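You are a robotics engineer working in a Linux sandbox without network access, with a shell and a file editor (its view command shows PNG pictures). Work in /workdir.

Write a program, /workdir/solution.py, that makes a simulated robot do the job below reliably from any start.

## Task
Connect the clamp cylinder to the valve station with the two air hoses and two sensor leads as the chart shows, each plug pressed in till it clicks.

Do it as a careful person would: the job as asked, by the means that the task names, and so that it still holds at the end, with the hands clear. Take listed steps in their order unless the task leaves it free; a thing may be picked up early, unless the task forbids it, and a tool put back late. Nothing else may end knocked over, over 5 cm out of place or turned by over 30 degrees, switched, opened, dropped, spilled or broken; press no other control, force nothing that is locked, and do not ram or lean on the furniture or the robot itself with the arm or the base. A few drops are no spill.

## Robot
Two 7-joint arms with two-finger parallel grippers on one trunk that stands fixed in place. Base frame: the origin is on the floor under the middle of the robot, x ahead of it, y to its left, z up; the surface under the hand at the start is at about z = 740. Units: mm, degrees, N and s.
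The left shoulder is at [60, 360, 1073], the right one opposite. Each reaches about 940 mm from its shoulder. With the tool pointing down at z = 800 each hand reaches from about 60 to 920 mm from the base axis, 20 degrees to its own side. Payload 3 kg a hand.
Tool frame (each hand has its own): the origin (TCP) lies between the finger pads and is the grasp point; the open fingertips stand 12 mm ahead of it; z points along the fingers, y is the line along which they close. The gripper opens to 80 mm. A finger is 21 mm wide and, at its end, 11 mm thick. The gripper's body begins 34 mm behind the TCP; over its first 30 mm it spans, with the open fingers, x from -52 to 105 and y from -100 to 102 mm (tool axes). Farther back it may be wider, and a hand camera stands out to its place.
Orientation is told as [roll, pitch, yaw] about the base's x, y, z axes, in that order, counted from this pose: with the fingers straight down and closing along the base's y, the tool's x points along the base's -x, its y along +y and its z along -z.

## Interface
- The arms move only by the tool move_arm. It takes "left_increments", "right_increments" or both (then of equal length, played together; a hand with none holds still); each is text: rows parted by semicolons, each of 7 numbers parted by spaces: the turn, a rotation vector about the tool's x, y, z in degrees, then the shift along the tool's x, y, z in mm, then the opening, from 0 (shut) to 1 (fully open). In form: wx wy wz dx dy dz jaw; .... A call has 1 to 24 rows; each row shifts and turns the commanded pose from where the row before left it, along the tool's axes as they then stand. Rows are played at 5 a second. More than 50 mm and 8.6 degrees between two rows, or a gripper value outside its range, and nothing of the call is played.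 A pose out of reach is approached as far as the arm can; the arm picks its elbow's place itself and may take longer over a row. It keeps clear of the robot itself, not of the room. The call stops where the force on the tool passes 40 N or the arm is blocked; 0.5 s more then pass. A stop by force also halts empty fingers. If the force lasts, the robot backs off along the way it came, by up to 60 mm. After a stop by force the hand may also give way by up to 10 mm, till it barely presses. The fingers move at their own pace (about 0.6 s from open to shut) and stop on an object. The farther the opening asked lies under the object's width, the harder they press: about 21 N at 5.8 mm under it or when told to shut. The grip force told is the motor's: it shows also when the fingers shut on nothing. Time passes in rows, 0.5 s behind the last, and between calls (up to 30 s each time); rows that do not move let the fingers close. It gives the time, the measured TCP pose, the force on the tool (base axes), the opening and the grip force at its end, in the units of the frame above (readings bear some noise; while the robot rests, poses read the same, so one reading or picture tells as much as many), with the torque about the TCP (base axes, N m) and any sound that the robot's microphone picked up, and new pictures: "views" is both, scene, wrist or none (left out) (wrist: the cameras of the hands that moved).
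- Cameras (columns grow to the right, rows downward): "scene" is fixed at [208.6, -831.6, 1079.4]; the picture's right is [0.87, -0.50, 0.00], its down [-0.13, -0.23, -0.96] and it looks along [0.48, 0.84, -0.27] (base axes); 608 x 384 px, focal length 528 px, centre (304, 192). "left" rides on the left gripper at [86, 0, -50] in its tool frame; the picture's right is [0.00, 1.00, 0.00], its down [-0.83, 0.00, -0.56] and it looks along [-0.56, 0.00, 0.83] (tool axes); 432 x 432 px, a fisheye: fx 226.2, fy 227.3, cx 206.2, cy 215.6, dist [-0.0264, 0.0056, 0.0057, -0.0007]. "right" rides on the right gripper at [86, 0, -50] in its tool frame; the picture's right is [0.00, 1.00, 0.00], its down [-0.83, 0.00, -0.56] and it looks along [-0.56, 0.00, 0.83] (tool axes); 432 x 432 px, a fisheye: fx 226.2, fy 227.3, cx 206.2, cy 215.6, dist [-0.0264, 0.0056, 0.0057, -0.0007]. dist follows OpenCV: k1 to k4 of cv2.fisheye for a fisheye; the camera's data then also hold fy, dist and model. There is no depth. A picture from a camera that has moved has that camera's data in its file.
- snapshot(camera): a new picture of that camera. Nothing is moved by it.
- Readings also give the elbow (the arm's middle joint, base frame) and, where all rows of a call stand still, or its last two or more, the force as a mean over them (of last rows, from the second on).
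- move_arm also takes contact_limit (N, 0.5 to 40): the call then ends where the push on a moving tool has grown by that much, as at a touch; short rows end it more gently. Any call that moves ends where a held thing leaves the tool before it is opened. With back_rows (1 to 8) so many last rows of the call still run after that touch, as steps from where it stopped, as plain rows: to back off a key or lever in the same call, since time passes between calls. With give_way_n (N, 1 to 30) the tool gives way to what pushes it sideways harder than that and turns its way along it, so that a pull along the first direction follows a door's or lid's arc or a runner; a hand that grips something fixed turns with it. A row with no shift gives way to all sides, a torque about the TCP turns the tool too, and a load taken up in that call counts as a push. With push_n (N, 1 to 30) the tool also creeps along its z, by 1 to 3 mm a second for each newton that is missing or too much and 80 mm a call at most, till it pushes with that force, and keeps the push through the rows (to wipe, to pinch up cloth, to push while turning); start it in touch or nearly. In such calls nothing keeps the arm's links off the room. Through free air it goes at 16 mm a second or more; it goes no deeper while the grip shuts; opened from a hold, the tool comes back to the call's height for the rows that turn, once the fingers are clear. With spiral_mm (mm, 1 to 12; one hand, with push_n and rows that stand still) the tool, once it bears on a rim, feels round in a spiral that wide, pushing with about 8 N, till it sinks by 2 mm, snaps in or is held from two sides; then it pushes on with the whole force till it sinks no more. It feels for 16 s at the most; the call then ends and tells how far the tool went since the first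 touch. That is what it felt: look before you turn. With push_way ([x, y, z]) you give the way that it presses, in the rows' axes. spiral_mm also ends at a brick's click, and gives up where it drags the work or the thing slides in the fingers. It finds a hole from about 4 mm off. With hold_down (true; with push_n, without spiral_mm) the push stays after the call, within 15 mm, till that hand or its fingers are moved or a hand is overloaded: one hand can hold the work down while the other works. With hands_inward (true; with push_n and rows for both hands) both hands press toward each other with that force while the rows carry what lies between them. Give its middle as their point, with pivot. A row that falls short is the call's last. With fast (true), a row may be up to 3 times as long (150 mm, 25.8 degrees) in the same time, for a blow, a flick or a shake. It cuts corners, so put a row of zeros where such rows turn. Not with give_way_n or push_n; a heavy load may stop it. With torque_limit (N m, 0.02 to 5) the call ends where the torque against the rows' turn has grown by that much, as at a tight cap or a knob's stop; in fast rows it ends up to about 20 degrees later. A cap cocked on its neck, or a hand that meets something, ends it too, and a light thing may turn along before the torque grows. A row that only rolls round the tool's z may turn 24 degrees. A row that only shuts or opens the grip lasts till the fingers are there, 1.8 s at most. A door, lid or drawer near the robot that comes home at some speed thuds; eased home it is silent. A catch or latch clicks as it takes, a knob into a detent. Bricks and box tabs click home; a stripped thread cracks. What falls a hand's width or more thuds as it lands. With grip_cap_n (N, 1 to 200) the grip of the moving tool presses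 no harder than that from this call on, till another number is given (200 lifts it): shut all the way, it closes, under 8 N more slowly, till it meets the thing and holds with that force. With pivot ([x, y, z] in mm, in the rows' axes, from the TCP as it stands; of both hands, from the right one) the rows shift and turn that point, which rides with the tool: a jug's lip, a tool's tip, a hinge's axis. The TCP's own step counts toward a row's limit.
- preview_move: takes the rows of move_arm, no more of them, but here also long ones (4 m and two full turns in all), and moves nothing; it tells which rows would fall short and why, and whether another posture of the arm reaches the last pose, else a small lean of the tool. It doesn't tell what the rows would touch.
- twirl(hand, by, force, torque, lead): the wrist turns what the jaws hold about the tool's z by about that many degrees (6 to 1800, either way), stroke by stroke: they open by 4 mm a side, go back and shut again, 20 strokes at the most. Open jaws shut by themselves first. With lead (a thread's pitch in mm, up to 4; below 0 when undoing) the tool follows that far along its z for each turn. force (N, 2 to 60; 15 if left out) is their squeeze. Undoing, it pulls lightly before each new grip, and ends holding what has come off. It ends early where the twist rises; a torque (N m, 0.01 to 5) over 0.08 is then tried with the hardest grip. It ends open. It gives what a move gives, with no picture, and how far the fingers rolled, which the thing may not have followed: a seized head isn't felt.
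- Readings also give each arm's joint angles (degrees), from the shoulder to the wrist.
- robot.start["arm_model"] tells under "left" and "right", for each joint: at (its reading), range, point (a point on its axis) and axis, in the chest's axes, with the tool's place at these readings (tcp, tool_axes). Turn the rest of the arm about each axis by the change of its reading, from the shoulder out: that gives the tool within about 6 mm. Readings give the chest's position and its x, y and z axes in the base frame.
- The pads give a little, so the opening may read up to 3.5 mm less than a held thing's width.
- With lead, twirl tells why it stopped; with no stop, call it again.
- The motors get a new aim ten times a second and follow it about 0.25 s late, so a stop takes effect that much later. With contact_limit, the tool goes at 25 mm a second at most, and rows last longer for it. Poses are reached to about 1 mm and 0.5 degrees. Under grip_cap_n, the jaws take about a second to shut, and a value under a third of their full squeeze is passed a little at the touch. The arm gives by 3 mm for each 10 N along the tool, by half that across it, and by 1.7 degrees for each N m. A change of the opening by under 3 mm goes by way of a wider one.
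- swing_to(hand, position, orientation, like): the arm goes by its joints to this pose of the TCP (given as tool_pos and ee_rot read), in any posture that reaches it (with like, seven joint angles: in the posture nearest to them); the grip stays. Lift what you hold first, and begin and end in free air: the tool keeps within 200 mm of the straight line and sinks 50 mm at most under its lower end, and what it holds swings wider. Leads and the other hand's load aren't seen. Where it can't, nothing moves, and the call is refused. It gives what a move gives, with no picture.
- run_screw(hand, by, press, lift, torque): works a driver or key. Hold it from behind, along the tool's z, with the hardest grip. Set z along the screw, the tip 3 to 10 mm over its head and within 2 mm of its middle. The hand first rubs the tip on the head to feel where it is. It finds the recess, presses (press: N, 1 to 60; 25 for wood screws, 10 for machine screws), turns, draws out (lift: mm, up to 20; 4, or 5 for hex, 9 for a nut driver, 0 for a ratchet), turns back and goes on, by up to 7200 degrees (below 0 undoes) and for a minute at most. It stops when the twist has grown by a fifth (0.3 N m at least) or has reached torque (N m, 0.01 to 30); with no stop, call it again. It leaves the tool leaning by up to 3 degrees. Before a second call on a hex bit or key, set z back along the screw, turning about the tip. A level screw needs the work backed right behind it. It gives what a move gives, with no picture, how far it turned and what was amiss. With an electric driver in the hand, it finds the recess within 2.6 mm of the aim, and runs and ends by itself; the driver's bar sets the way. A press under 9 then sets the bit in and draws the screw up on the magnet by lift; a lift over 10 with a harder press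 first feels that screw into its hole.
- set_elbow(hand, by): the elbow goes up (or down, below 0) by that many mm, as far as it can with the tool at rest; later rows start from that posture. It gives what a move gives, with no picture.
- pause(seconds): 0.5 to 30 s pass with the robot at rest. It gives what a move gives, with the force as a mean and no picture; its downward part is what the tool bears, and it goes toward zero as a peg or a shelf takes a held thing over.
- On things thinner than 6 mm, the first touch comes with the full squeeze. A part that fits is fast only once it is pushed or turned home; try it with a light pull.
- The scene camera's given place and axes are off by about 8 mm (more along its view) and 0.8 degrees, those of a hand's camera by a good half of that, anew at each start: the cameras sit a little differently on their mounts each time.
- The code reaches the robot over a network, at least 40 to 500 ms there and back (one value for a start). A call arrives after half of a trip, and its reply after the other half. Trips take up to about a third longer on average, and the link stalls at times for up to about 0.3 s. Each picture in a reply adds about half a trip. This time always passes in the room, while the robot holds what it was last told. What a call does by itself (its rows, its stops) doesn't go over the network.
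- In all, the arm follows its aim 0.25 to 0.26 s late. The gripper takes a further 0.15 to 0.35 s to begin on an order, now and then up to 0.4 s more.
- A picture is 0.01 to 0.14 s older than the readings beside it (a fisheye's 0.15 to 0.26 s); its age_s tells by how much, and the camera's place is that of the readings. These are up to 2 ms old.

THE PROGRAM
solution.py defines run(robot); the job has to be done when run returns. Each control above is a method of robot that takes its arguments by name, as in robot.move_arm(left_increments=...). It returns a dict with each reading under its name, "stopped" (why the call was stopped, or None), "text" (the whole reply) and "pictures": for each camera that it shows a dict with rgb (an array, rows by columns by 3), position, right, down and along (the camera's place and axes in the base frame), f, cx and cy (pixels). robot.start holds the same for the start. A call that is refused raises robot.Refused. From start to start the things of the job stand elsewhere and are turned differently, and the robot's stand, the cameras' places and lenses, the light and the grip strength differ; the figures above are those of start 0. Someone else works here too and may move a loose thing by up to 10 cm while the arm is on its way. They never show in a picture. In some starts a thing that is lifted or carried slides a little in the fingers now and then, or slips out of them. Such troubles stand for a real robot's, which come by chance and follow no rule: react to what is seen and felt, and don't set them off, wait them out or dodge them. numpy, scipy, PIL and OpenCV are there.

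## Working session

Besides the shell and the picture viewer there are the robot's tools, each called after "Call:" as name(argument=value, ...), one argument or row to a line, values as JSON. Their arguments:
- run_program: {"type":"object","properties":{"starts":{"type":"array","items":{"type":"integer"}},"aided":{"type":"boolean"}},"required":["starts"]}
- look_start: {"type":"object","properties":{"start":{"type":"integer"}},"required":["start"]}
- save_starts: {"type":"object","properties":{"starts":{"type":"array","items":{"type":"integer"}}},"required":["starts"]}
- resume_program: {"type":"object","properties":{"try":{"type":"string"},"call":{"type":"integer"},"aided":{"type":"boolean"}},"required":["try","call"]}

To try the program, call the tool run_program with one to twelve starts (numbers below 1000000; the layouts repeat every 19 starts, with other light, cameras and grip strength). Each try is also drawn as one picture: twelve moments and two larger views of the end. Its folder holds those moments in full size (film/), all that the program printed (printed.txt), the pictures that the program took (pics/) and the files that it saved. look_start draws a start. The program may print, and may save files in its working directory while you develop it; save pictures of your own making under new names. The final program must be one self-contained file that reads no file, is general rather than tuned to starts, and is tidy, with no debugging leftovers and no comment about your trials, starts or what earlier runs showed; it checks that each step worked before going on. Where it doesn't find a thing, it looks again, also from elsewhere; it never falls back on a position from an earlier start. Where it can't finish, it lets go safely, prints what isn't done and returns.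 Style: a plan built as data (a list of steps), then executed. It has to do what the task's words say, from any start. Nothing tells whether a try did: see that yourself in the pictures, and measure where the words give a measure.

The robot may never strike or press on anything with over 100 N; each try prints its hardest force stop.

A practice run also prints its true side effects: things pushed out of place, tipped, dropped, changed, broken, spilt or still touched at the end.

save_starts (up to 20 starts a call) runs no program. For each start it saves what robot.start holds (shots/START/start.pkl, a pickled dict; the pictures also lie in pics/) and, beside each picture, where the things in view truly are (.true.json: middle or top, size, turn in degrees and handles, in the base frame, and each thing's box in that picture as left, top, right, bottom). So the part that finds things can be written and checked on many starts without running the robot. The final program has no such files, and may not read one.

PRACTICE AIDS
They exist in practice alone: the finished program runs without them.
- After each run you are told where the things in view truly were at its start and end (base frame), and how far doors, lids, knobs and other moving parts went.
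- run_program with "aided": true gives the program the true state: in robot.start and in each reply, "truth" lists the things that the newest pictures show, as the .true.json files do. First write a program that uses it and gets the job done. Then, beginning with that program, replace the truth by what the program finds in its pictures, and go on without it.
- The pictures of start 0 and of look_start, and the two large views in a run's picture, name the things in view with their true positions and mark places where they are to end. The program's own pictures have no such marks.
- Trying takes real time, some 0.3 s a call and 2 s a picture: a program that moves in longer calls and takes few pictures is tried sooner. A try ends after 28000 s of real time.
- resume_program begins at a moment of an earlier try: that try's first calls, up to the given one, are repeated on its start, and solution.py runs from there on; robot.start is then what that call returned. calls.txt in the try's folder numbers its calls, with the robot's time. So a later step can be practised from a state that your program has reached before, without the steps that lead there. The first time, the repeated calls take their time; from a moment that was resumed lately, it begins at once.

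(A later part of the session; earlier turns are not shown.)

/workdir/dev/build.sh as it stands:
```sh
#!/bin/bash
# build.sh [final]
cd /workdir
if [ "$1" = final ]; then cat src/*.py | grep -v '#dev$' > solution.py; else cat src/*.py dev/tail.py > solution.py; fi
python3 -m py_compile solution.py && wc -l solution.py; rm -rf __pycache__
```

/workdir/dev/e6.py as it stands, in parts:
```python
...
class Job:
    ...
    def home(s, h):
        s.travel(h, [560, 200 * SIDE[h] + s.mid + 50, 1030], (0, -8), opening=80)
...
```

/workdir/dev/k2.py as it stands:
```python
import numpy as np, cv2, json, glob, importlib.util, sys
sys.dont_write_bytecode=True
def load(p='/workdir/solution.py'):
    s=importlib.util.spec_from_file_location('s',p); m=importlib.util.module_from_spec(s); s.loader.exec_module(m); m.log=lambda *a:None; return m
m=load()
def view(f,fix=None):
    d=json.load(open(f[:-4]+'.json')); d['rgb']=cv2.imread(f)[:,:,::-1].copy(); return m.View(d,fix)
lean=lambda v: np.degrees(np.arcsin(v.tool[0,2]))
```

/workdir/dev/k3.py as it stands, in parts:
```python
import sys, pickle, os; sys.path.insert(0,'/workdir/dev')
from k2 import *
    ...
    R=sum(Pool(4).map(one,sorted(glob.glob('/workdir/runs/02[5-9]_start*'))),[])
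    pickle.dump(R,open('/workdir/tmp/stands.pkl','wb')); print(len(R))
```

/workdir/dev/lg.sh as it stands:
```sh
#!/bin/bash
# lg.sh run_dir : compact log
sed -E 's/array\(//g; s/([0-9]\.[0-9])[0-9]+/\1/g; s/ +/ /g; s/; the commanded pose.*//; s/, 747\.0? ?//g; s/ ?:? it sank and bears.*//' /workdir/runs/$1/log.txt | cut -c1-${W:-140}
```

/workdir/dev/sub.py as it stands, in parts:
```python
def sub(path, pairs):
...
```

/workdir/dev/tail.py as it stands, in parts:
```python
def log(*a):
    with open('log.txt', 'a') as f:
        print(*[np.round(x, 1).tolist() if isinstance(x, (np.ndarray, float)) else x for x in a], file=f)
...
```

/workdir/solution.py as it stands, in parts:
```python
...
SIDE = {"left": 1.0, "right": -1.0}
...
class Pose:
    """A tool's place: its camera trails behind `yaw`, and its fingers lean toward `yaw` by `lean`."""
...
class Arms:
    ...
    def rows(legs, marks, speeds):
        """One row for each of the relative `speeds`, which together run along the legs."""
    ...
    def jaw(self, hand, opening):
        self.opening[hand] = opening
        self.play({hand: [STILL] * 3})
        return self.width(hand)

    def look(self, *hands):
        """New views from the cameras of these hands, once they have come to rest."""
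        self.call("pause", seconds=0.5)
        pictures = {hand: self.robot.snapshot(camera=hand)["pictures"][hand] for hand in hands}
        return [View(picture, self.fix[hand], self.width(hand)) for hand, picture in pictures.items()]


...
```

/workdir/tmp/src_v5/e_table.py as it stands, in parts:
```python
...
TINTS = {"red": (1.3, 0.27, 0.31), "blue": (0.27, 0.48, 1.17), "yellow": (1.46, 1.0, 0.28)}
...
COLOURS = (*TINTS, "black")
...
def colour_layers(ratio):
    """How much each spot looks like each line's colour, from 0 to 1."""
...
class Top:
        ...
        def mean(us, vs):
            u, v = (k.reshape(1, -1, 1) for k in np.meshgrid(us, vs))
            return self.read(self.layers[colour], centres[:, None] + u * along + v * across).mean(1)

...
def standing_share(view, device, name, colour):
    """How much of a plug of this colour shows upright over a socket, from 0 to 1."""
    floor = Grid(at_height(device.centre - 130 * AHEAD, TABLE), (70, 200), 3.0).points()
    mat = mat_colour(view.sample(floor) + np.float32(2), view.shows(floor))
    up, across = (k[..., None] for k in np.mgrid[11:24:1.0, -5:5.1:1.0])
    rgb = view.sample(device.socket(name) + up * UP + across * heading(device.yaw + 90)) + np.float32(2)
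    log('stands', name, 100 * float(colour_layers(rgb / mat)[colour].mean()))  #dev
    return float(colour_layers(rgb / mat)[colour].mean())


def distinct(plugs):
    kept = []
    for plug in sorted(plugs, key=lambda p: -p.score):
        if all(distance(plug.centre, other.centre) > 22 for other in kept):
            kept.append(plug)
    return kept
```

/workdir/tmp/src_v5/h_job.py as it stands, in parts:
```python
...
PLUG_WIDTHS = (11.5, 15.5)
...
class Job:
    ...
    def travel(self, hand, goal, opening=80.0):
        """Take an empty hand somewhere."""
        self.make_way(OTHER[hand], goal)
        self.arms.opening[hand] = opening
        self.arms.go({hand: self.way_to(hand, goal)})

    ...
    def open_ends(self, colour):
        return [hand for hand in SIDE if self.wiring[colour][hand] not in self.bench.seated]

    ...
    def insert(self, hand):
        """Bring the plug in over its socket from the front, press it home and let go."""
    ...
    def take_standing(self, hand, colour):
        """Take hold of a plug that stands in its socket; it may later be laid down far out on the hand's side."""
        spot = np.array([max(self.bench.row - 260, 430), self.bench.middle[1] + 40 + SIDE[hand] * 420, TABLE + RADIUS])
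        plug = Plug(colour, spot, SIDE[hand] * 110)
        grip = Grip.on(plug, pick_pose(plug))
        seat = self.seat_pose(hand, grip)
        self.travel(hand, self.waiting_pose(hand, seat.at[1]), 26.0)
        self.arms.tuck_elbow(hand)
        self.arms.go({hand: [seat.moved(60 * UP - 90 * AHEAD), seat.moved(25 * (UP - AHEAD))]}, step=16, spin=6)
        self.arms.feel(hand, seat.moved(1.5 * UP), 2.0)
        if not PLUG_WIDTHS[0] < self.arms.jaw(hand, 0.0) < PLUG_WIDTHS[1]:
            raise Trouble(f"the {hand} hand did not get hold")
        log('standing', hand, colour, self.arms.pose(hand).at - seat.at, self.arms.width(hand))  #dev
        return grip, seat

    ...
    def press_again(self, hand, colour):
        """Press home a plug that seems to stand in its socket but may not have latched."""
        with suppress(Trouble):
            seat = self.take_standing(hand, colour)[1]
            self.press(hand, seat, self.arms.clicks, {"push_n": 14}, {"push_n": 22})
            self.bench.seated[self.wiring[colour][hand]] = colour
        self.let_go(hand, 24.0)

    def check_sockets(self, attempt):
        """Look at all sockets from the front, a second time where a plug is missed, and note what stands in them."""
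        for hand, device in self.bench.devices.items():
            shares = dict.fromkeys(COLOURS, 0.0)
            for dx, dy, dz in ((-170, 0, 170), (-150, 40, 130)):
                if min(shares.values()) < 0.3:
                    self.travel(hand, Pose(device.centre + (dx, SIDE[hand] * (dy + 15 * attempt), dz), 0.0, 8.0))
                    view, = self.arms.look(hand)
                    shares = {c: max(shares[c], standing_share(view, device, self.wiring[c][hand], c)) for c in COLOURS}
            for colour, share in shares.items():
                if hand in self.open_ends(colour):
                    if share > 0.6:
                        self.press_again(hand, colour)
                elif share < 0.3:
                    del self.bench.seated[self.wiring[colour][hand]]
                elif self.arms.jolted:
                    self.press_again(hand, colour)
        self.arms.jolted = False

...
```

```bash
cd /workdir/dev; python3 - <<'E'
from sub import sub
sub('e_table.py', [
('"""How much of a plug of this colour shows upright over a socket, from 0 to 1."""', '"""How much of a plug of this colour shows upright over a socket, of what no other line hides."""'),
(("    log('stands', name", "def distinct("), '''    shares = {c: float(layer.mean()) for c, layer in colour_layers(rgb / mat).items()}
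    log('stands', name, {c: round(100 * s) for c, s in shares.items()})  #dev
    return shares[colour] / max(0.3, 1 - sum(shares[c] for c in TINTS if c != colour))


''')])
sub('h_job.py', [
('''        if not PLUG_WIDTHS[0] < self.arms.jaw(hand, 0.0) < PLUG_WIDTHS[1]:
''', '''        if not PLUG_WIDTHS[0] < self.arms.jaw(hand, 0.0) < PLUG_WIDTHS[1] + 4:  # a sagging lead may lie against it
'''),
('"""Press home a plug that seems to stand in its socket but may not have latched."""', '"""Feel for a plug in its socket, and if there is one, press it home."""'),
(('        """Look at all sockets from the front', '        self.arms.jolted = False'), '''        """Look at all sockets from the front, and also from aside where a plug is missed; touch settles any doubt."""
        for hand, device in self.bench.devices.items():
            shares = dict.fromkeys(COLOURS, 0.0)
            for dx, dy, dz in ((-170, 0, 170), (-150, 110, 150)):
                if min(shares.values()) < 0.3:
                    self.travel(hand, Pose(device.centre + (dx, SIDE[hand] * (dy + 15 * attempt), dz), 0.0, 8.0))
                    view, = self.arms.look(hand)
                    shares = {c: max(shares[c], standing_share(view, device, self.wiring[c][hand], c)) for c in COLOURS}
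            for colour, share in shares.items():
                if hand in self.open_ends(colour):
                    doubtful = share > 0.6
                else:
                    doubtful = share < 0.3 or self.arms.jolted
                if doubtful:
                    if share < 0.3:
                        del self.bench.seated[self.wiring[colour][hand]]
                    self.press_again(hand, colour)
''')])
E
cd ..; dev/build.sh; python3 - <<'E'
import sys,pickle; sys.path.insert(0,'/workdir/dev')
from k2 import *
R=pickle.load(open('/workdir/tmp/stands.pkl','rb')); rows=[]
for f,n,c,r in R:
    s={k:l[11:24,3:14].mean() for k,l in m.colour_layers(r).items()}
    rows.append((s[c]/max(0.3,1-sum(s[k] for k in m.TINTS if k!=c)),s[c],f.split('runs/')[1].replace('/pics',''),n))
for r in sorted(rows)[14:28]: print('%.2f %.2f %s %s'%r)
E
cat > dev/x6.py <<'E'


_share = standing_share
_calls = [0]
def standing_share(view, device, name, colour):
    s = _share(view, device, name, colour); _calls[0] += 1
    return 0.0 if _calls[0] <= 16 else s
E
cat dev/x6.py >> solution.py
```

```text
1443 solution.py
0.00 0.00 026_start91/916_right.png P1
0.00 0.00 026_start91/919_right.png P1
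0.20 0.10 026_start91/2144_left.png X1
0.52 0.40 026_start91/1088_left.png X1
0.54 0.42 026_start91/1475_left.png X1
0.67 0.67 025_start81/323_left.png A
0.69 0.67 026_start95/340_right.png P1
0.70 0.70 025_start81/427_left.png A
0.70 0.68 026_start95/332_right.png P1
0.72 0.72 025_start84/496_right.png P1
0.74 0.74 025_start86/377_left.png A
0.74 0.74 026_start93/354_right.png P1
0.74 0.74 025_start84/504_right.png P1
0.75 0.75 026_start93/362_right.png P1
```

Call:
run_program(
  starts=[91,86,100,90],
  aided=true,
)

```text
start 91: the program ran to its end; ended at 815 s after 404 calls; force stops 0; side effects: none; picture: runs/027_start91/film.png
truly, at the start (base frame, mm): air hose middle [598.0, 24.0, 746.0]; hose plug middle [542.0, 278.0, 747.0], turned 6.0 degrees; hose plug middle [671.0, -227.0, 747.0], turned -166.0 degrees; air hose middle [615.0, -63.0, 743.0]; hose plug middle [613.0, 249.0, 747.0], turned -12.0 degrees; hose plug middle [616.0, -375.0, 747.0], turned -13.0 degrees; sensor lead middle [587.0, -119.0, 743.0]; sensor plug middle [577.0, 141.0, 747.0], turned 1.0 degrees; sensor plug middle [573.0, -378.0, 747.0], turned 176.0 degrees; sensor lead middle [503.0, 0.0, 743.0]; sensor plug middle [490.0, 210.0, 747.0], turned 1.0 degrees; sensor plug middle [515.0, -210.0, 747.0], turned 1.0 degrees
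truly, at the end (base frame, mm): air hose middle [774.0, -15.0, 923.0]; hose plug middle [765.0, 125.0, 801.0], turned 2.0 degrees; hose plug middle [765.0, -155.0, 801.0], turned -179.0 degrees; air hose middle [771.0, -115.0, 935.0]; hose plug middle [765.0, 75.0, 801.0], turned -1.0 degrees; hose plug middle [765.0, -305.0, 801.0], turned -179.0 degrees; sensor lead middle [757.0, -110.0, 825.0]; sensor plug middle [765.0, 25.0, 803.0], turned 45.0 degrees; sensor plug middle [765.0, -255.0, 803.0], turned 140.0 degrees; sensor lead middle [773.0, -115.0, 907.0]; sensor plug middle [765.0, -25.0, 803.0], turned 1.0 degrees; sensor plug middle [766.0, -205.0, 803.0], turned -176.0 degrees
All eight plugs have clicked in.

start 86: the program ran to its end; ended at 943 s after 468 calls; force stops 0; side effects: none; picture: runs/027_start86/film.png
truly, at the start (base frame, mm): air hose middle [568.0, 17.0, 743.0]; hose plug middle [500.0, 268.0, 747.0], turned 3.0 degrees; hose plug middle [638.0, -235.0, 747.0], turned -49.0 degrees; air hose middle [545.0, 26.0, 745.0]; hose plug middle [607.0, 327.0, 747.0], turned -176.0 degrees; hose plug middle [499.0, -277.0, 747.0], turned -171.0 degrees; sensor lead middle [495.0, 77.0, 743.0]; sensor plug middle [437.0, 330.0, 747.0], turned 2.0 degrees; sensor plug middle [554.0, -177.0, 747.0], turned -14.0 degrees; sensor lead middle [422.0, 77.0, 743.0]; sensor plug middle [395.0, 286.0, 747.0], turned 5.0 degrees; sensor plug middle [449.0, -132.0, 747.0], turned 5.0 degrees; connection chart middle [927.0, -14.0, 873.0], turned -93.0 degrees
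truly, at the end (base frame, mm): air hose middle [726.0, 33.0, 922.0]; hose plug middle [715.0, 175.0, 801.0], turned -1.0 degrees; hose plug middle [715.0, -105.0, 801.0], turned 176.0 degrees; air hose middle [731.0, -67.0, 932.0]; hose plug middle [715.0, 125.0, 801.0], turned 44.0 degrees; hose plug middle [715.0, -255.0, 801.0], turned 137.0 degrees; sensor lead middle [731.0, -56.0, 842.0]; sensor plug middle [715.0, 75.0, 803.0], turned 1.0 degrees; sensor plug middle [715.0, -205.0, 803.0], turned -179.0 degrees; sensor lead middle [725.0, -59.0, 906.0]; sensor plug middle [715.0, 25.0, 803.0], turned -1.0 degrees; sensor plug middle [715.0, -155.0, 803.0], turned -180.0 degrees
connect line 1: stopped in row 2 (left hand): the held thing left the tool
connect line 2: the right hand did not get hold
All eight plugs have clicked in.

start 100: the program ran to its end; ended at 852 s after 423 calls; force stops 0; side effects: none; picture: runs/027_start100/film.png
truly, at the start (base frame, mm): air hose middle [573.0, 32.0, 743.0]; hose plug middle [569.0, 292.0, 747.0], turned -12.0 degrees; hose plug middle [582.0, -229.0, 747.0], turned -14.0 degrees; air hose middle [564.0, -20.0, 745.0]; hose plug middle [604.0, 289.0, 747.0], turned 172.0 degrees; hose plug middle [536.0, -331.0, 747.0], turned -4.0 degrees; sensor lead middle [604.0, -101.0, 743.0]; sensor plug middle [618.0, 159.0, 747.0], turned -14.0 degrees; sensor plug middle [589.0, -361.0, 747.0], turned -14.0 degrees; sensor lead middle [545.0, 22.0, 743.0]; sensor plug middle [549.0, 233.0, 747.0], turned -2.0 degrees; sensor plug middle [536.0, -188.0, 747.0], turned 178.0 degrees
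truly, at the end (base frame, mm): air hose middle [775.0, -15.0, 923.0]; hose plug middle [765.0, 125.0, 801.0], turned -21.0 degrees; hose plug middle [765.0, -155.0, 801.0], turned -156.0 degrees; air hose middle [781.0, -115.0, 935.0]; hose plug middle [765.0, 75.0, 801.0], turned -22.0 degrees; hose plug middle [765.0, -305.0, 801.0], turned -155.0 degrees; sensor lead middle [760.0, -111.0, 831.0]; sensor plug middle [765.0, 25.0, 803.0], turned 0.0 degrees; sensor plug middle [765.0, -255.0, 803.0], turned 178.0 degrees; sensor lead middle [774.0, -116.0, 907.0]; sensor plug middle [765.0, -25.0, 803.0], turned 2.0 degrees; sensor plug middle [765.0, -205.0, 803.0], turned -176.0 degrees
All eight plugs have clicked in.

start 90: the program ran to its end; ended at 963 s after 449 calls; force stops 0; side effects: none; picture: runs/027_start90/film.png
truly, at the start (base frame, mm): air hose middle [581.0, 10.0, 743.0]; hose plug middle [582.0, 272.0, 747.0], turned -15.0 degrees; hose plug middle [580.0, -252.0, 747.0], turned -18.0 degrees; air hose middle [503.0, -18.0, 744.0]; hose plug middle [529.0, 293.0, 747.0], turned -23.0 degrees; hose plug middle [479.0, -328.0, 747.0], turned 3.0 degrees; sensor lead middle [477.0, 11.0, 743.0]; sensor plug middle [459.0, 270.0, 747.0], turned -9.0 degrees; sensor plug middle [506.0, -247.0, 747.0], turned -3.0 degrees; sensor lead middle [421.0, -93.0, 743.0]; sensor plug middle [404.0, 117.0, 747.0], turned 2.0 degrees; sensor plug middle [439.0, -302.0, 747.0], turned 2.0 degrees; connection chart middle [886.0, -36.0, 873.0], turned -87.0 degrees
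truly, at the end (base frame, mm): air hose middle [683.0, -15.0, 921.0]; hose plug middle [665.0, 125.0, 801.0], turned -1.0 degrees; hose plug middle [665.0, -155.0, 801.0], turned -178.0 degrees; air hose middle [668.0, -115.0, 935.0]; hose plug middle [665.0, 75.0, 801.0], turned 0.0 degrees; hose plug middle [665.0, -305.0, 801.0], turned 180.0 degrees; sensor lead middle [685.0, -105.0, 864.0]; sensor plug middle [664.0, 25.0, 803.0], turned 17.0 degrees; sensor plug middle [665.0, -255.0, 803.0], turned 161.0 degrees; sensor lead middle [681.0, -103.0, 904.0]; sensor plug middle [665.0, -25.0, 803.0], turned 0.0 degrees; sensor plug middle [666.0, -205.0, 803.0], turned -179.0 degrees
connect line 4: stopped in row 10 (right hand): the held thing left the tool
All eight plugs have clicked in.
```

```bash
cd /workdir; for s in 91 86 100 90; do echo "## $s"; W=150 dev/lg.sh 027_start$s | sed -n '/check the sockets/,$p' | grep -E '^(standing|STOP|HEARD|TROUBLE|SWING)' | tr '\n' ';' ; echo; W=150 dev/lg.sh 027_start$s | grep '^stands' | python3 -c "
import sys,ast
W={'A':'red','P1':'red','B':'blue','P2':'blue','X1':'yellow','S2':'yellow','X2':'black','S1':'black'}
print([ (l.split()[1], ast.literal_eval(l.split(' ',2)[2])[W[l.split()[1]]]) for l in sys.stdin][:16])"; done
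```

```text
## 91
standing left red [-1.1, 0.1, 1.1] 13.0;standing left blue [-0.0, -0.3, 2.7] 13.3;standing left yellow [0.1, 0.5, 2.4] 13.4;standing left black [0.5, 0.3, 1.9] 13.3;standing right red [0.5, -0.0, 1.9] 13.1;standing right blue [-0.7, 0.3, 0.9] 12.9;standing right yellow [0.2, 0.3, 3.0] 13.0;standing right black [-1.0, 0.2, 1.3] 13.1;
[('A', 87), ('B', 93), ('X1', 98), ('X2', 100), ('A', 82), ('B', 89), ('X1', 98), ('X2', 100), ('P1', 36), ('P2', 97), ('S2', 95), ('S1', 100), ('P1', 19), ('P2', 95), ('S2', 97), ('S1', 100)]
## 86
standing left red [0.3, -0.6, 2.5] 13.2;standing left blue [-0.9, -0.5, 0.6] 13.3;standing left yellow [0.7, 0.5, 3.5] 13.3;standing left black [0.0, -0.2, 2.0] 12.9;standing right red [-0.0, 0.6, 6.3] 12.8;standing right blue [0.2, -0.4, 1.5] 12.9;standing right yellow [-0.7, -0.2, 2.6] 12.9;standing right black [1.1, -0.0, -0.2] 13.2;
[('A', 77), ('B', 86), ('X1', 84), ('X2', 92), ('A', 73), ('B', 83), ('X1', 85), ('X2', 99), ('P1', 82), ('P2', 99), ('S2', 98), ('S1', 100), ('P1', 83), ('P2', 100), ('S2', 99), ('S1', 100)]
## 100
standing left red [0.5, -0.1, 2.0] 13.1;standing left blue [-0.6, 0.4, 2.7] 13.0;standing left yellow [0.7, 0.0, 2.0] 12.7;standing left black [-1.1, -0.8, 0.7] 12.7;standing right red [1.8, -0.1, 2.0] 13.2;standing right blue [-0.6, -0.3, 1.1] 13.0;standing right yellow [-1.6, -0.2, 1.6] 12.7;standing right black [-0.1, -0.3, 2.4] 13.2;
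[('A', 80), ('B', 94), ('X1', 94), ('X2', 98), ('A', 73), ('B', 97), ('X1', 93), ('X2', 100), ('P1', 52), ('P2', 90), ('S2', 92), ('S1', 96), ('P1', 30), ('P2', 94), ('S2', 97), ('S1', 100)]
## 90
standing left red [-0.5, 0.3, 0.9] 13.1;standing left blue [-0.2, -0.1, 2.5] 12.8;standing left yellow [-0.2, 0.1, 2.2] 12.7;SWING FAILED left 0 Pose(at=[535.6, 75. , 910.6]), yaw=-0.1, lean=9.2, roll=0.1);standing left black [0.5, 0.1, 2.5] 13.0;standing right red [0.6, 0.0, 2.4] 13.2;standing right blue [0.3, 0.3, 2.0] 13.3;standing right yellow [-0.2, -0.3, 1.2] 13.1;standing right black [-0.6, 0.1, 1.4] 13.1;
[('A', 88), ('B', 91), ('X1', 96), ('X2', 100), ('A', 79), ('B', 92), ('X1', 94), ('X2', 100), ('P1', 79), ('P2', 93), ('S2', 95), ('S1', 100), ('P1', 91), ('P2', 95), ('S2', 97), ('S1', 100)]
```

```bash
cd /workdir; dev/build.sh final; awk 'length>120' solution.py; grep -n -E '#dev|truth|\blog\(' solution.py | grep -v np.log; grep -n "def check_sockets" -A22 solution.py; cp solution.py tmp/final_v2.py
```

```text
1398 solution.py
1286:    def check_sockets(self, attempt):
1287-        """Look at all sockets from the front, and also from aside where a plug is missed; touch settles any doubt."""
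1288-        for hand, device in self.bench.devices.items():
1289-            shares = dict.fromkeys(COLOURS, 0.0)
1290-            for dx, dy, dz in ((-170, 0, 170), (-150, 110, 150)):
1291-                if min(shares.values()) < 0.3:
1292-                    self.travel(hand, Pose(device.centre + (dx, SIDE[hand] * (dy + 15 * attempt), dz), 0.0, 8.0))
1293-                    view, = self.arms.look(hand)
1294-                    shares = {c: max(shares[c], standing_share(view, device, self.wiring[c][hand], c)) for c in COLOURS}
1295-            for colour, share in shares.items():
1296-                if hand in self.open_ends(colour):
1297-                    doubtful = share > 0.6
1298-                else:
1299-                    doubtful = share < 0.3 or self.arms.jolted
1300-                if doubtful:
1301-                    if share < 0.3:
1302-                        del self.bench.seated[self.wiring[colour][hand]]
1303-                    self.press_again(hand, colour)
1304-        self.arms.jolted = False
1305-
1306-    # ---- putting things right
1307-
1308-    def resting_pose(self, hand):
```

Call:
run_program(
  starts=[101,102,103,104,105,106,107,108,109,110,111,112],
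)

```text
start 101: the program ran to its end; ended at 596 s after 280 calls; force stops 0; side effects: none; picture: runs/028_start101/film.png
truly, at the start (base frame, mm): air hose middle [617.0, -99.0, 747.0]; hose plug middle [537.0, 151.0, 747.0], turned 16.0 degrees; hose plug middle [699.0, -348.0, 747.0], turned -159.0 degrees; air hose middle [648.0, -127.0, 743.0]; hose plug middle [640.0, 185.0, 747.0], turned -2.0 degrees; hose plug middle [653.0, -439.0, 747.0], turned -3.0 degrees; sensor lead middle [560.0, -10.0, 744.0]; sensor plug middle [598.0, 247.0, 747.0], turned -7.0 degrees; sensor plug middle [513.0, -267.0, 747.0], turned 178.0 degrees; sensor lead middle [528.0, -156.0, 743.0]; sensor plug middle [517.0, 53.0, 747.0], turned 179.0 degrees; sensor plug middle [565.0, -363.0, 747.0], turned 9.0 degrees
truly, at the end (base frame, mm): air hose middle [769.0, -65.0, 921.0]; hose plug middle [765.0, 75.0, 801.0], turned 88.0 degrees; hose plug middle [765.0, -205.0, 801.0], turned 91.0 degrees; air hose middle [767.0, -165.0, 935.0]; hose plug middle [765.0, 25.0, 801.0], turned -1.0 degrees; hose plug middle [765.0, -355.0, 801.0], turned 180.0 degrees; sensor lead middle [770.0, -160.0, 922.0]; sensor plug middle [765.0, -25.0, 803.0], turned 23.0 degrees; sensor plug middle [764.0, -305.0, 803.0], turned 155.0 degrees; sensor lead middle [767.0, -165.0, 908.0]; sensor plug middle [765.0, -75.0, 803.0], turned -22.0 degrees; sensor plug middle [764.0, -255.0, 803.0], turned -155.0 degrees
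All eight plugs have clicked in.

start 102: the program ran to its end; ended at 675 s after 314 calls; force stops 0; side effects: none; picture: runs/028_start102/film.png
truly, at the start (base frame, mm): air hose middle [679.0, 41.0, 744.0]; hose plug middle [626.0, 296.0, 747.0], turned 6.0 degrees; hose plug middle [770.0, -203.0, 753.0], turned -156.0 degrees; air hose middle [704.0, 38.0, 746.0]; hose plug middle [673.0, 347.0, 747.0], turned 6.0 degrees; hose plug middle [693.0, -272.0, 747.0], turned 172.0 degrees; sensor lead middle [567.0, 76.0, 743.0]; sensor plug middle [588.0, 336.0, 747.0], turned -16.0 degrees; sensor plug middle [546.0, -183.0, 747.0], turned -16.0 degrees; sensor lead middle [625.0, 38.0, 743.0]; sensor plug middle [617.0, 248.0, 747.0], turned 0.0 degrees; sensor plug middle [634.0, -172.0, 747.0], turned 0.0 degrees
truly, at the end (base frame, mm): air hose middle [830.0, 85.0, 922.0]; hose plug middle [815.0, 225.0, 802.0], turned 19.0 degrees; hose plug middle [815.0, -55.0, 801.0], turned 161.0 degrees; air hose middle [837.0, -14.0, 934.0]; hose plug middle [815.0, 175.0, 801.0], turned -3.0 degrees; hose plug middle [816.0, -205.0, 801.0], turned -179.0 degrees; sensor lead middle [829.0, -5.0, 846.0]; sensor plug middle [814.0, 125.0, 803.0], turned -1.0 degrees; sensor plug middle [815.0, -155.0, 803.0], turned 179.0 degrees; sensor lead middle [829.0, -4.0, 904.0]; sensor plug middle [815.0, 75.0, 803.0], turned -1.0 degrees; sensor plug middle [815.0, -105.0, 803.0], turned -180.0 degrees
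connect line 1: stopped in row 8 (right hand): the held thing left the tool
All eight plugs have clicked in.

start 103: the program ran to its end; ended at 1006 s after 434 calls; force stops 0; side effects: none; picture: runs/028_start103/film.png
truly, at the start (base frame, mm): air hose middle [585.0, 75.0, 745.0]; hose plug middle [585.0, 336.0, 747.0], turned 179.0 degrees; hose plug middle [578.0, -186.0, 747.0], turned -9.0 degrees; air hose middle [577.0, 94.0, 743.0]; hose plug middle [648.0, 397.0, 747.0], turned -18.0 degrees; hose plug middle [520.0, -212.0, 747.0], turned -180.0 degrees; sensor lead middle [507.0, 135.0, 743.0]; sensor plug middle [515.0, 396.0, 747.0], turned -13.0 degrees; sensor plug middle [498.0, -125.0, 747.0], turned -13.0 degrees; sensor lead middle [438.0, 0.0, 743.0]; sensor plug middle [480.0, 207.0, 747.0], turned -14.0 degrees; sensor plug middle [395.0, -206.0, 747.0], turned -14.0 degrees
truly, at the end (base frame, mm): air hose middle [670.0, 85.0, 923.0]; hose plug middle [665.0, 225.0, 801.0], turned -2.0 degrees; hose plug middle [665.0, -55.0, 801.0], turned -180.0 degrees; air hose middle [675.0, -14.0, 936.0]; hose plug middle [665.0, 175.0, 801.0], turned -1.0 degrees; hose plug middle [665.0, -205.0, 801.0], turned -180.0 degrees; sensor lead middle [687.0, -2.0, 863.0]; sensor plug middle [665.0, 125.0, 803.0], turned -109.0 degrees; sensor plug middle [665.0, -155.0, 803.0], turned -83.0 degrees; sensor lead middle [671.0, -6.0, 905.0]; sensor plug middle [665.0, 75.0, 803.0], turned 2.0 degrees; sensor plug middle [665.0, -105.0, 803.0], turned -179.0 degrees
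connect line 1: the left hand did not get hold
connect line 1: the right hand did not get hold
connect line 1: the right hand did not get hold
connect line 1: the right hand did not get hold
All eight plugs have clicked in.

start 104: the program ran to its end; ended at 725 s after 326 calls; force stops 0; side effects: none; picture: runs/028_start104/film.png
truly, at the start (base frame, mm): air hose middle [689.0, -163.0, 743.0]; hose plug middle [705.0, 99.0, 747.0], turned -18.0 degrees; hose plug middle [674.0, -425.0, 747.0], turned -21.0 degrees; air hose middle [665.0, -79.0, 743.0]; hose plug middle [707.0, 230.0, 747.0], turned -16.0 degrees; hose plug middle [623.0, -388.0, 747.0], turned -18.0 degrees; sensor lead middle [539.0, -164.0, 743.0]; sensor plug middle [572.0, 94.0, 747.0], turned -19.0 degrees; sensor plug middle [506.0, -423.0, 747.0], turned -18.0 degrees; sensor lead middle [507.0, -112.0, 743.0]; sensor plug middle [507.0, 98.0, 747.0], turned -3.0 degrees; sensor plug middle [507.0, -323.0, 747.0], turned -2.0 degrees
truly, at the end (base frame, mm): air hose middle [776.0, -116.0, 922.0]; hose plug middle [765.0, 25.0, 801.0], turned -2.0 degrees; hose plug middle [765.0, -255.0, 801.0], turned -180.0 degrees; air hose middle [781.0, -215.0, 935.0]; hose plug middle [766.0, -25.0, 802.0], turned -1.0 degrees; hose plug middle [765.0, -405.0, 801.0], turned -177.0 degrees; sensor lead middle [780.0, -206.0, 921.0]; sensor plug middle [765.0, -75.0, 803.0], turned 0.0 degrees; sensor plug middle [765.0, -355.0, 803.0], turned -174.0 degrees; sensor lead middle [770.0, -215.0, 908.0]; sensor plug middle [765.0, -125.0, 803.0], turned 1.0 degrees; sensor plug middle [765.0, -305.0, 803.0], turned -180.0 degrees
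connect line 2: stopped in row 5 (left hand): the held thing left the tool
connect line 2: stopped in row 4 (left hand): the held thing left the tool
All eight plugs have clicked in.

start 105: the program ran to its end; ended at 580 s after 281 calls; force stops 0; side effects: none; picture: runs/028_start105/film.png
truly, at the start (base frame, mm): air hose middle [568.0, 17.0, 743.0]; hose plug middle [500.0, 268.0, 747.0], turned 3.0 degrees; hose plug middle [638.0, -235.0, 747.0], turned -49.0 degrees; air hose middle [545.0, 26.0, 745.0]; hose plug middle [607.0, 327.0, 747.0], turned -176.0 degrees; hose plug middle [499.0, -277.0, 747.0], turned -171.0 degrees; sensor lead middle [495.0, 77.0, 743.0]; sensor plug middle [437.0, 330.0, 747.0], turned 2.0 degrees; sensor plug middle [554.0, -177.0, 747.0], turned -13.0 degrees; sensor lead middle [422.0, 77.0, 743.0]; sensor plug middle [395.0, 286.0, 747.0], turned 5.0 degrees; sensor plug middle [449.0, -132.0, 747.0], turned 5.0 degrees; connection chart middle [927.0, -13.0, 873.0], turned -93.0 degrees
truly, at the end (base frame, mm): air hose middle [729.0, 35.0, 922.0]; hose plug middle [715.0, 175.0, 801.0], turned -1.0 degrees; hose plug middle [715.0, -105.0, 801.0], turned -179.0 degrees; air hose middle [736.0, -66.0, 933.0]; hose plug middle [715.0, 125.0, 801.0], turned 1.0 degrees; hose plug middle [716.0, -255.0, 802.0], turned 180.0 degrees; sensor lead middle [732.0, -54.0, 855.0]; sensor plug middle [715.0, 75.0, 803.0], turned 0.0 degrees; sensor plug middle [715.0, -205.0, 803.0], turned -180.0 degrees; sensor lead middle [728.0, -54.0, 905.0]; sensor plug middle [715.0, 25.0, 803.0], turned 1.0 degrees; sensor plug middle [715.0, -155.0, 803.0], turned -180.0 degrees
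connect line 2: the right hand did not get hold
All eight plugs have clicked in.

start 106: the program ran to its end; ended at 599 s after 281 calls; force stops 0; side effects: none; picture: runs/028_start106/film.png
truly, at the start (base frame, mm): air hose middle [698.0, -173.0, 744.0]; hose plug middle [684.0, 89.0, 747.0], turned -175.0 degrees; hose plug middle [710.0, -434.0, 747.0], turned 5.0 degrees; air hose middle [551.0, -75.0, 744.0]; hose plug middle [582.0, 235.0, 747.0], turned 0.0 degrees; hose plug middle [517.0, -385.0, 747.0], turned 180.0 degrees; sensor lead middle [551.0, -81.0, 744.0]; sensor plug middle [502.0, 175.0, 747.0], turned 13.0 degrees; sensor plug middle [601.0, -337.0, 747.0], turned 13.0 degrees; sensor lead middle [534.0, -31.0, 743.0]; sensor plug middle [569.0, 176.0, 747.0], turned -3.0 degrees; sensor plug middle [505.0, -236.0, 747.0], turned -171.0 degrees
truly, at the end (base frame, mm): air hose middle [778.0, -65.0, 923.0]; hose plug middle [765.0, 75.0, 801.0], turned -24.0 degrees; hose plug middle [765.0, -205.0, 801.0], turned -157.0 degrees; air hose middle [766.0, -165.0, 935.0]; hose plug middle [765.0, 25.0, 801.0], turned 0.0 degrees; hose plug middle [764.0, -355.0, 801.0], turned -178.0 degrees; sensor lead middle [781.0, -156.0, 922.0]; sensor plug middle [766.0, -25.0, 803.0], turned -1.0 degrees; sensor plug middle [766.0, -305.0, 803.0], turned -179.0 degrees; sensor lead middle [769.0, -164.0, 908.0]; sensor plug middle [765.0, -75.0, 803.0], turned -1.0 degrees; sensor plug middle [765.0, -255.0, 803.0], turned 178.0 degrees
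All eight plugs have clicked in.

start 107: the program ran to its end; ended at 753 s after 317 calls; force stops 0; side effects: none; picture: runs/028_start107/film.png
truly, at the start (base frame, mm): air hose middle [686.0, -15.0, 743.0]; hose plug middle [696.0, 247.0, 747.0], turned -8.0 degrees; hose plug middle [671.0, -276.0, 747.0], turned -13.0 degrees; air hose middle [701.0, 106.0, 748.0]; hose plug middle [755.0, 413.0, 747.0], turned 175.0 degrees; hose plug middle [656.0, -202.0, 748.0], turned -7.0 degrees; sensor lead middle [516.0, 67.0, 743.0]; sensor plug middle [537.0, 327.0, 747.0], turned -16.0 degrees; sensor plug middle [495.0, -193.0, 747.0], turned -16.0 degrees; sensor lead middle [546.0, -18.0, 743.0]; sensor plug middle [556.0, 192.0, 747.0], turned -6.0 degrees; sensor plug middle [536.0, -229.0, 747.0], turned -5.0 degrees
truly, at the end (base frame, mm): air hose middle [774.0, 84.0, 922.0]; hose plug middle [765.0, 225.0, 801.0], turned 1.0 degrees; hose plug middle [765.0, -55.0, 801.0], turned -179.0 degrees; air hose middle [779.0, -14.0, 935.0]; hose plug middle [765.0, 175.0, 801.0], turned 2.0 degrees; hose plug middle [765.0, -205.0, 801.0], turned -176.0 degrees; sensor lead middle [758.0, -28.0, 834.0]; sensor plug middle [765.0, 125.0, 803.0], turned 0.0 degrees; sensor plug middle [765.0, -155.0, 803.0], turned -179.0 degrees; sensor lead middle [771.0, -16.0, 908.0]; sensor plug middle [765.0, 75.0, 803.0], turned 0.0 degrees; sensor plug middle [765.0, -105.0, 803.0], turned -179.0 degrees
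All eight plugs have clicked in.

start 108: the program ran to its end; ended at 636 s after 298 calls; force stops 0; side effects: none; picture: runs/028_start108/film.png
truly, at the start (base frame, mm): air hose middle [634.0, 66.0, 745.0]; hose plug middle [647.0, 328.0, 747.0], turned -37.0 degrees; hose plug middle [611.0, -195.0, 747.0], turned -4.0 degrees; air hose middle [505.0, 8.0, 744.0]; hose plug middle [506.0, 319.0, 747.0], turned -15.0 degrees; hose plug middle [492.0, -304.0, 747.0], turned -110.0 degrees; sensor lead middle [640.0, -131.0, 743.0]; sensor plug middle [611.0, 127.0, 747.0], turned -2.0 degrees; sensor plug middle [660.0, -391.0, 747.0], turned -10.0 degrees; sensor lead middle [472.0, 7.0, 743.0]; sensor plug middle [543.0, 202.0, 747.0], turned 148.0 degrees; sensor plug middle [429.0, -198.0, 747.0], turned -13.0 degrees; connection chart middle [894.0, 32.0, 873.0], turned -81.0 degrees
truly, at the end (base frame, mm): air hose middle [728.0, 36.0, 923.0]; hose plug middle [715.0, 175.0, 801.0], turned 1.0 degrees; hose plug middle [715.0, -105.0, 802.0], turned -175.0 degrees; air hose middle [720.0, -66.0, 935.0]; hose plug middle [715.0, 125.0, 801.0], turned 1.0 degrees; hose plug middle [715.0, -255.0, 801.0], turned -178.0 degrees; sensor lead middle [723.0, -68.0, 922.0]; sensor plug middle [715.0, 75.0, 803.0], turned 0.0 degrees; sensor plug middle [715.0, -205.0, 803.0], turned -177.0 degrees; sensor lead middle [721.0, -65.0, 908.0]; sensor plug middle [715.0, 25.0, 803.0], turned -22.0 degrees; sensor plug middle [715.0, -155.0, 803.0], turned -156.0 degrees
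All eight plugs have clicked in.

start 109: the program ran to its end; ended at 575 s after 264 calls; force stops 0; side effects: none; picture: runs/028_start109/film.png
truly, at the start (base frame, mm): air hose middle [581.0, 11.0, 743.0]; hose plug middle [582.0, 273.0, 747.0], turned -15.0 degrees; hose plug middle [580.0, -251.0, 747.0], turned -18.0 degrees; air hose middle [503.0, -18.0, 744.0]; hose plug middle [529.0, 293.0, 747.0], turned -23.0 degrees; hose plug middle [479.0, -328.0, 747.0], turned 3.0 degrees; sensor lead middle [477.0, 11.0, 743.0]; sensor plug middle [459.0, 271.0, 747.0], turned -9.0 degrees; sensor plug middle [506.0, -247.0, 747.0], turned -3.0 degrees; sensor lead middle [421.0, -92.0, 743.0]; sensor plug middle [404.0, 117.0, 747.0], turned 2.0 degrees; sensor plug middle [439.0, -302.0, 747.0], turned 2.0 degrees; connection chart middle [886.0, -36.0, 873.0], turned -86.0 degrees
truly, at the end (base frame, mm): air hose middle [683.0, -15.0, 921.0]; hose plug middle [665.0, 125.0, 801.0], turned 25.0 degrees; hose plug middle [665.0, -155.0, 801.0], turned 157.0 degrees; air hose middle [669.0, -115.0, 935.0]; hose plug middle [665.0, 75.0, 801.0], turned 1.0 degrees; hose plug middle [665.0, -305.0, 801.0], turned 180.0 degrees; sensor lead middle [679.0, -106.0, 845.0]; sensor plug middle [665.0, 25.0, 803.0], turned 0.0 degrees; sensor plug middle [665.0, -255.0, 803.0], turned -180.0 degrees; sensor lead middle [681.0, -107.0, 904.0]; sensor plug middle [665.0, -25.0, 803.0], turned 0.0 degrees; sensor plug middle [664.0, -205.0, 803.0], turned -175.0 degrees
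All eight plugs have clicked in.

start 110: the program ran to its end; ended at 614 s after 296 calls; force stops 0; side effects: none; picture: runs/028_start110/film.png
truly, at the start (base frame, mm): air hose middle [598.0, 24.0, 746.0]; hose plug middle [542.0, 278.0, 747.0], turned 6.0 degrees; hose plug middle [671.0, -227.0, 747.0], turned -166.0 degrees; air hose middle [615.0, -63.0, 743.0]; hose plug middle [613.0, 249.0, 747.0], turned -12.0 degrees; hose plug middle [616.0, -375.0, 747.0], turned -13.0 degrees; sensor lead middle [587.0, -119.0, 743.0]; sensor plug middle [577.0, 141.0, 747.0], turned 1.0 degrees; sensor plug middle [573.0, -378.0, 747.0], turned 176.0 degrees; sensor lead middle [503.0, 0.0, 743.0]; sensor plug middle [490.0, 210.0, 747.0], turned 1.0 degrees; sensor plug middle [515.0, -210.0, 747.0], turned 1.0 degrees
truly, at the end (base frame, mm): air hose middle [784.0, -15.0, 922.0]; hose plug middle [765.0, 125.0, 802.0], turned 5.0 degrees; hose plug middle [765.0, -155.0, 801.0], turned 176.0 degrees; air hose middle [767.0, -115.0, 935.0]; hose plug middle [765.0, 75.0, 801.0], turned 0.0 degrees; hose plug middle [765.0, -305.0, 801.0], turned -180.0 degrees; sensor lead middle [787.0, -103.0, 862.0]; sensor plug middle [765.0, 25.0, 803.0], turned 10.0 degrees; sensor plug middle [765.0, -255.0, 803.0], turned 178.0 degrees; sensor lead middle [782.0, -104.0, 905.0]; sensor plug middle [765.0, -25.0, 803.0], turned 1.0 degrees; sensor plug middle [766.0, -205.0, 804.0], turned -173.0 degrees
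connect line 2: the blue plug does not lie free
All eight plugs have clicked in.

start 111: the program ran to its end; ended at 828 s after 374 calls; force stops 0; side effects: none; picture: runs/028_start111/film.png
truly, at the start (base frame, mm): air hose middle [538.0, 84.0, 745.0]; hose plug middle [556.0, 345.0, 747.0], turned -3.0 degrees; hose plug middle [485.0, -171.0, 748.0], turned 166.0 degrees; air hose middle [631.0, -69.0, 743.0]; hose plug middle [625.0, 243.0, 747.0], turned -7.0 degrees; hose plug middle [636.0, -381.0, 747.0], turned -9.0 degrees; sensor lead middle [511.0, -8.0, 743.0]; sensor plug middle [477.0, 250.0, 747.0], turned -14.0 degrees; sensor plug middle [554.0, -263.0, 747.0], turned -1.0 degrees; sensor lead middle [446.0, -3.0, 743.0]; sensor plug middle [433.0, 208.0, 747.0], turned 1.0 degrees; sensor plug middle [458.0, -213.0, 747.0], turned 1.0 degrees
truly, at the end (base frame, mm): air hose middle [734.0, 35.0, 921.0]; hose plug middle [715.0, 175.0, 801.0], turned 22.0 degrees; hose plug middle [715.0, -105.0, 801.0], turned 158.0 degrees; air hose middle [721.0, -66.0, 936.0]; hose plug middle [715.0, 125.0, 801.0], turned 0.0 degrees; hose plug middle [716.0, -255.0, 802.0], turned -176.0 degrees; sensor lead middle [742.0, -55.0, 867.0]; sensor plug middle [715.0, 75.0, 803.0], turned 0.0 degrees; sensor plug middle [715.0, -205.0, 803.0], turned -178.0 degrees; sensor lead middle [731.0, -53.0, 903.0]; sensor plug middle [715.0, 25.0, 803.0], turned 22.0 degrees; sensor plug middle [715.0, -156.0, 804.0], turned -179.0 degrees
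connect line 1: stopped in row 9 (right hand): the held thing left the tool
connect line 3: stopped in row 5 (right hand): the held thing left the tool
connect line 3: the plug has slipped from the left hand
All eight plugs have clicked in.

start 112: the program ran to its end; ended at 669 s after 297 calls; force stops 0; side effects: none; picture: runs/028_start112/film.png
truly, at the start (base frame, mm): air hose middle [645.0, 64.0, 745.0]; hose plug middle [570.0, 312.0, 747.0], turned -62.0 degrees; hose plug middle [673.0, -195.0, 747.0], turned -170.0 degrees; air hose middle [657.0, -72.0, 745.0]; hose plug middle [708.0, 228.0, 747.0], turned 155.0 degrees; hose plug middle [688.0, -379.0, 747.0], turned 9.0 degrees; sensor lead middle [603.0, 47.0, 743.0]; sensor plug middle [610.0, 305.0, 747.0], turned -154.0 degrees; sensor plug middle [595.0, -213.0, 747.0], turned -18.0 degrees; sensor lead middle [518.0, 68.0, 743.0]; sensor plug middle [486.0, 276.0, 747.0], turned 6.0 degrees; sensor plug middle [550.0, -140.0, 747.0], turned 6.0 degrees; connection chart middle [938.0, -96.0, 873.0], turned -97.0 degrees
truly, at the end (base frame, mm): air hose middle [772.0, 35.0, 923.0]; hose plug middle [765.0, 175.0, 801.0], turned 1.0 degrees; hose plug middle [765.0, -105.0, 801.0], turned -179.0 degrees; air hose middle [775.0, -66.0, 935.0]; hose plug middle [765.0, 125.0, 801.0], turned 1.0 degrees; hose plug middle [765.0, -255.0, 801.0], turned 179.0 degrees; sensor lead middle [784.0, -53.0, 860.0]; sensor plug middle [765.0, 75.0, 803.0], turned 0.0 degrees; sensor plug middle [765.0, -205.0, 803.0], turned 179.0 degrees; sensor lead middle [773.0, -54.0, 905.0]; sensor plug middle [764.0, 25.0, 803.0], turned -1.0 degrees; sensor plug middle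 [765.0, -155.0, 803.0], turned -179.0 degrees; connection chart middle [938.0, -96.0, 873.0], turned -97.0 degrees
All eight plugs have clicked in.
```

```bash
cd /workdir && cmp solution.py tmp/final_v2.py && echo same && wc -l solution.py && ls runs | tail -15 && cat dev/k2.py | head -60
```

```text
same
1398 solution.py
027_start86
027_start90
027_start91
028_start101
028_start102
028_start103
028_start104
028_start105
028_start106
028_start107
028_start108
028_start109
028_start110
028_start111
028_start112
import numpy as np, cv2, json, glob, importlib.util, sys
sys.dont_write_bytecode=True
def load(p='/workdir/solution.py'):
    s=importlib.util.spec_from_file_location('s',p); m=importlib.util.module_from_spec(s); s.loader.exec_module(m); m.log=lambda *a:None; return m
m=load()
def view(f,fix=None):
    d=json.load(open(f[:-4]+'.json')); d['rgb']=cv2.imread(f)[:,:,::-1].copy(); return m.View(d,fix)
lean=lambda v: np.degrees(np.arcsin(v.tool[0,2]))
```

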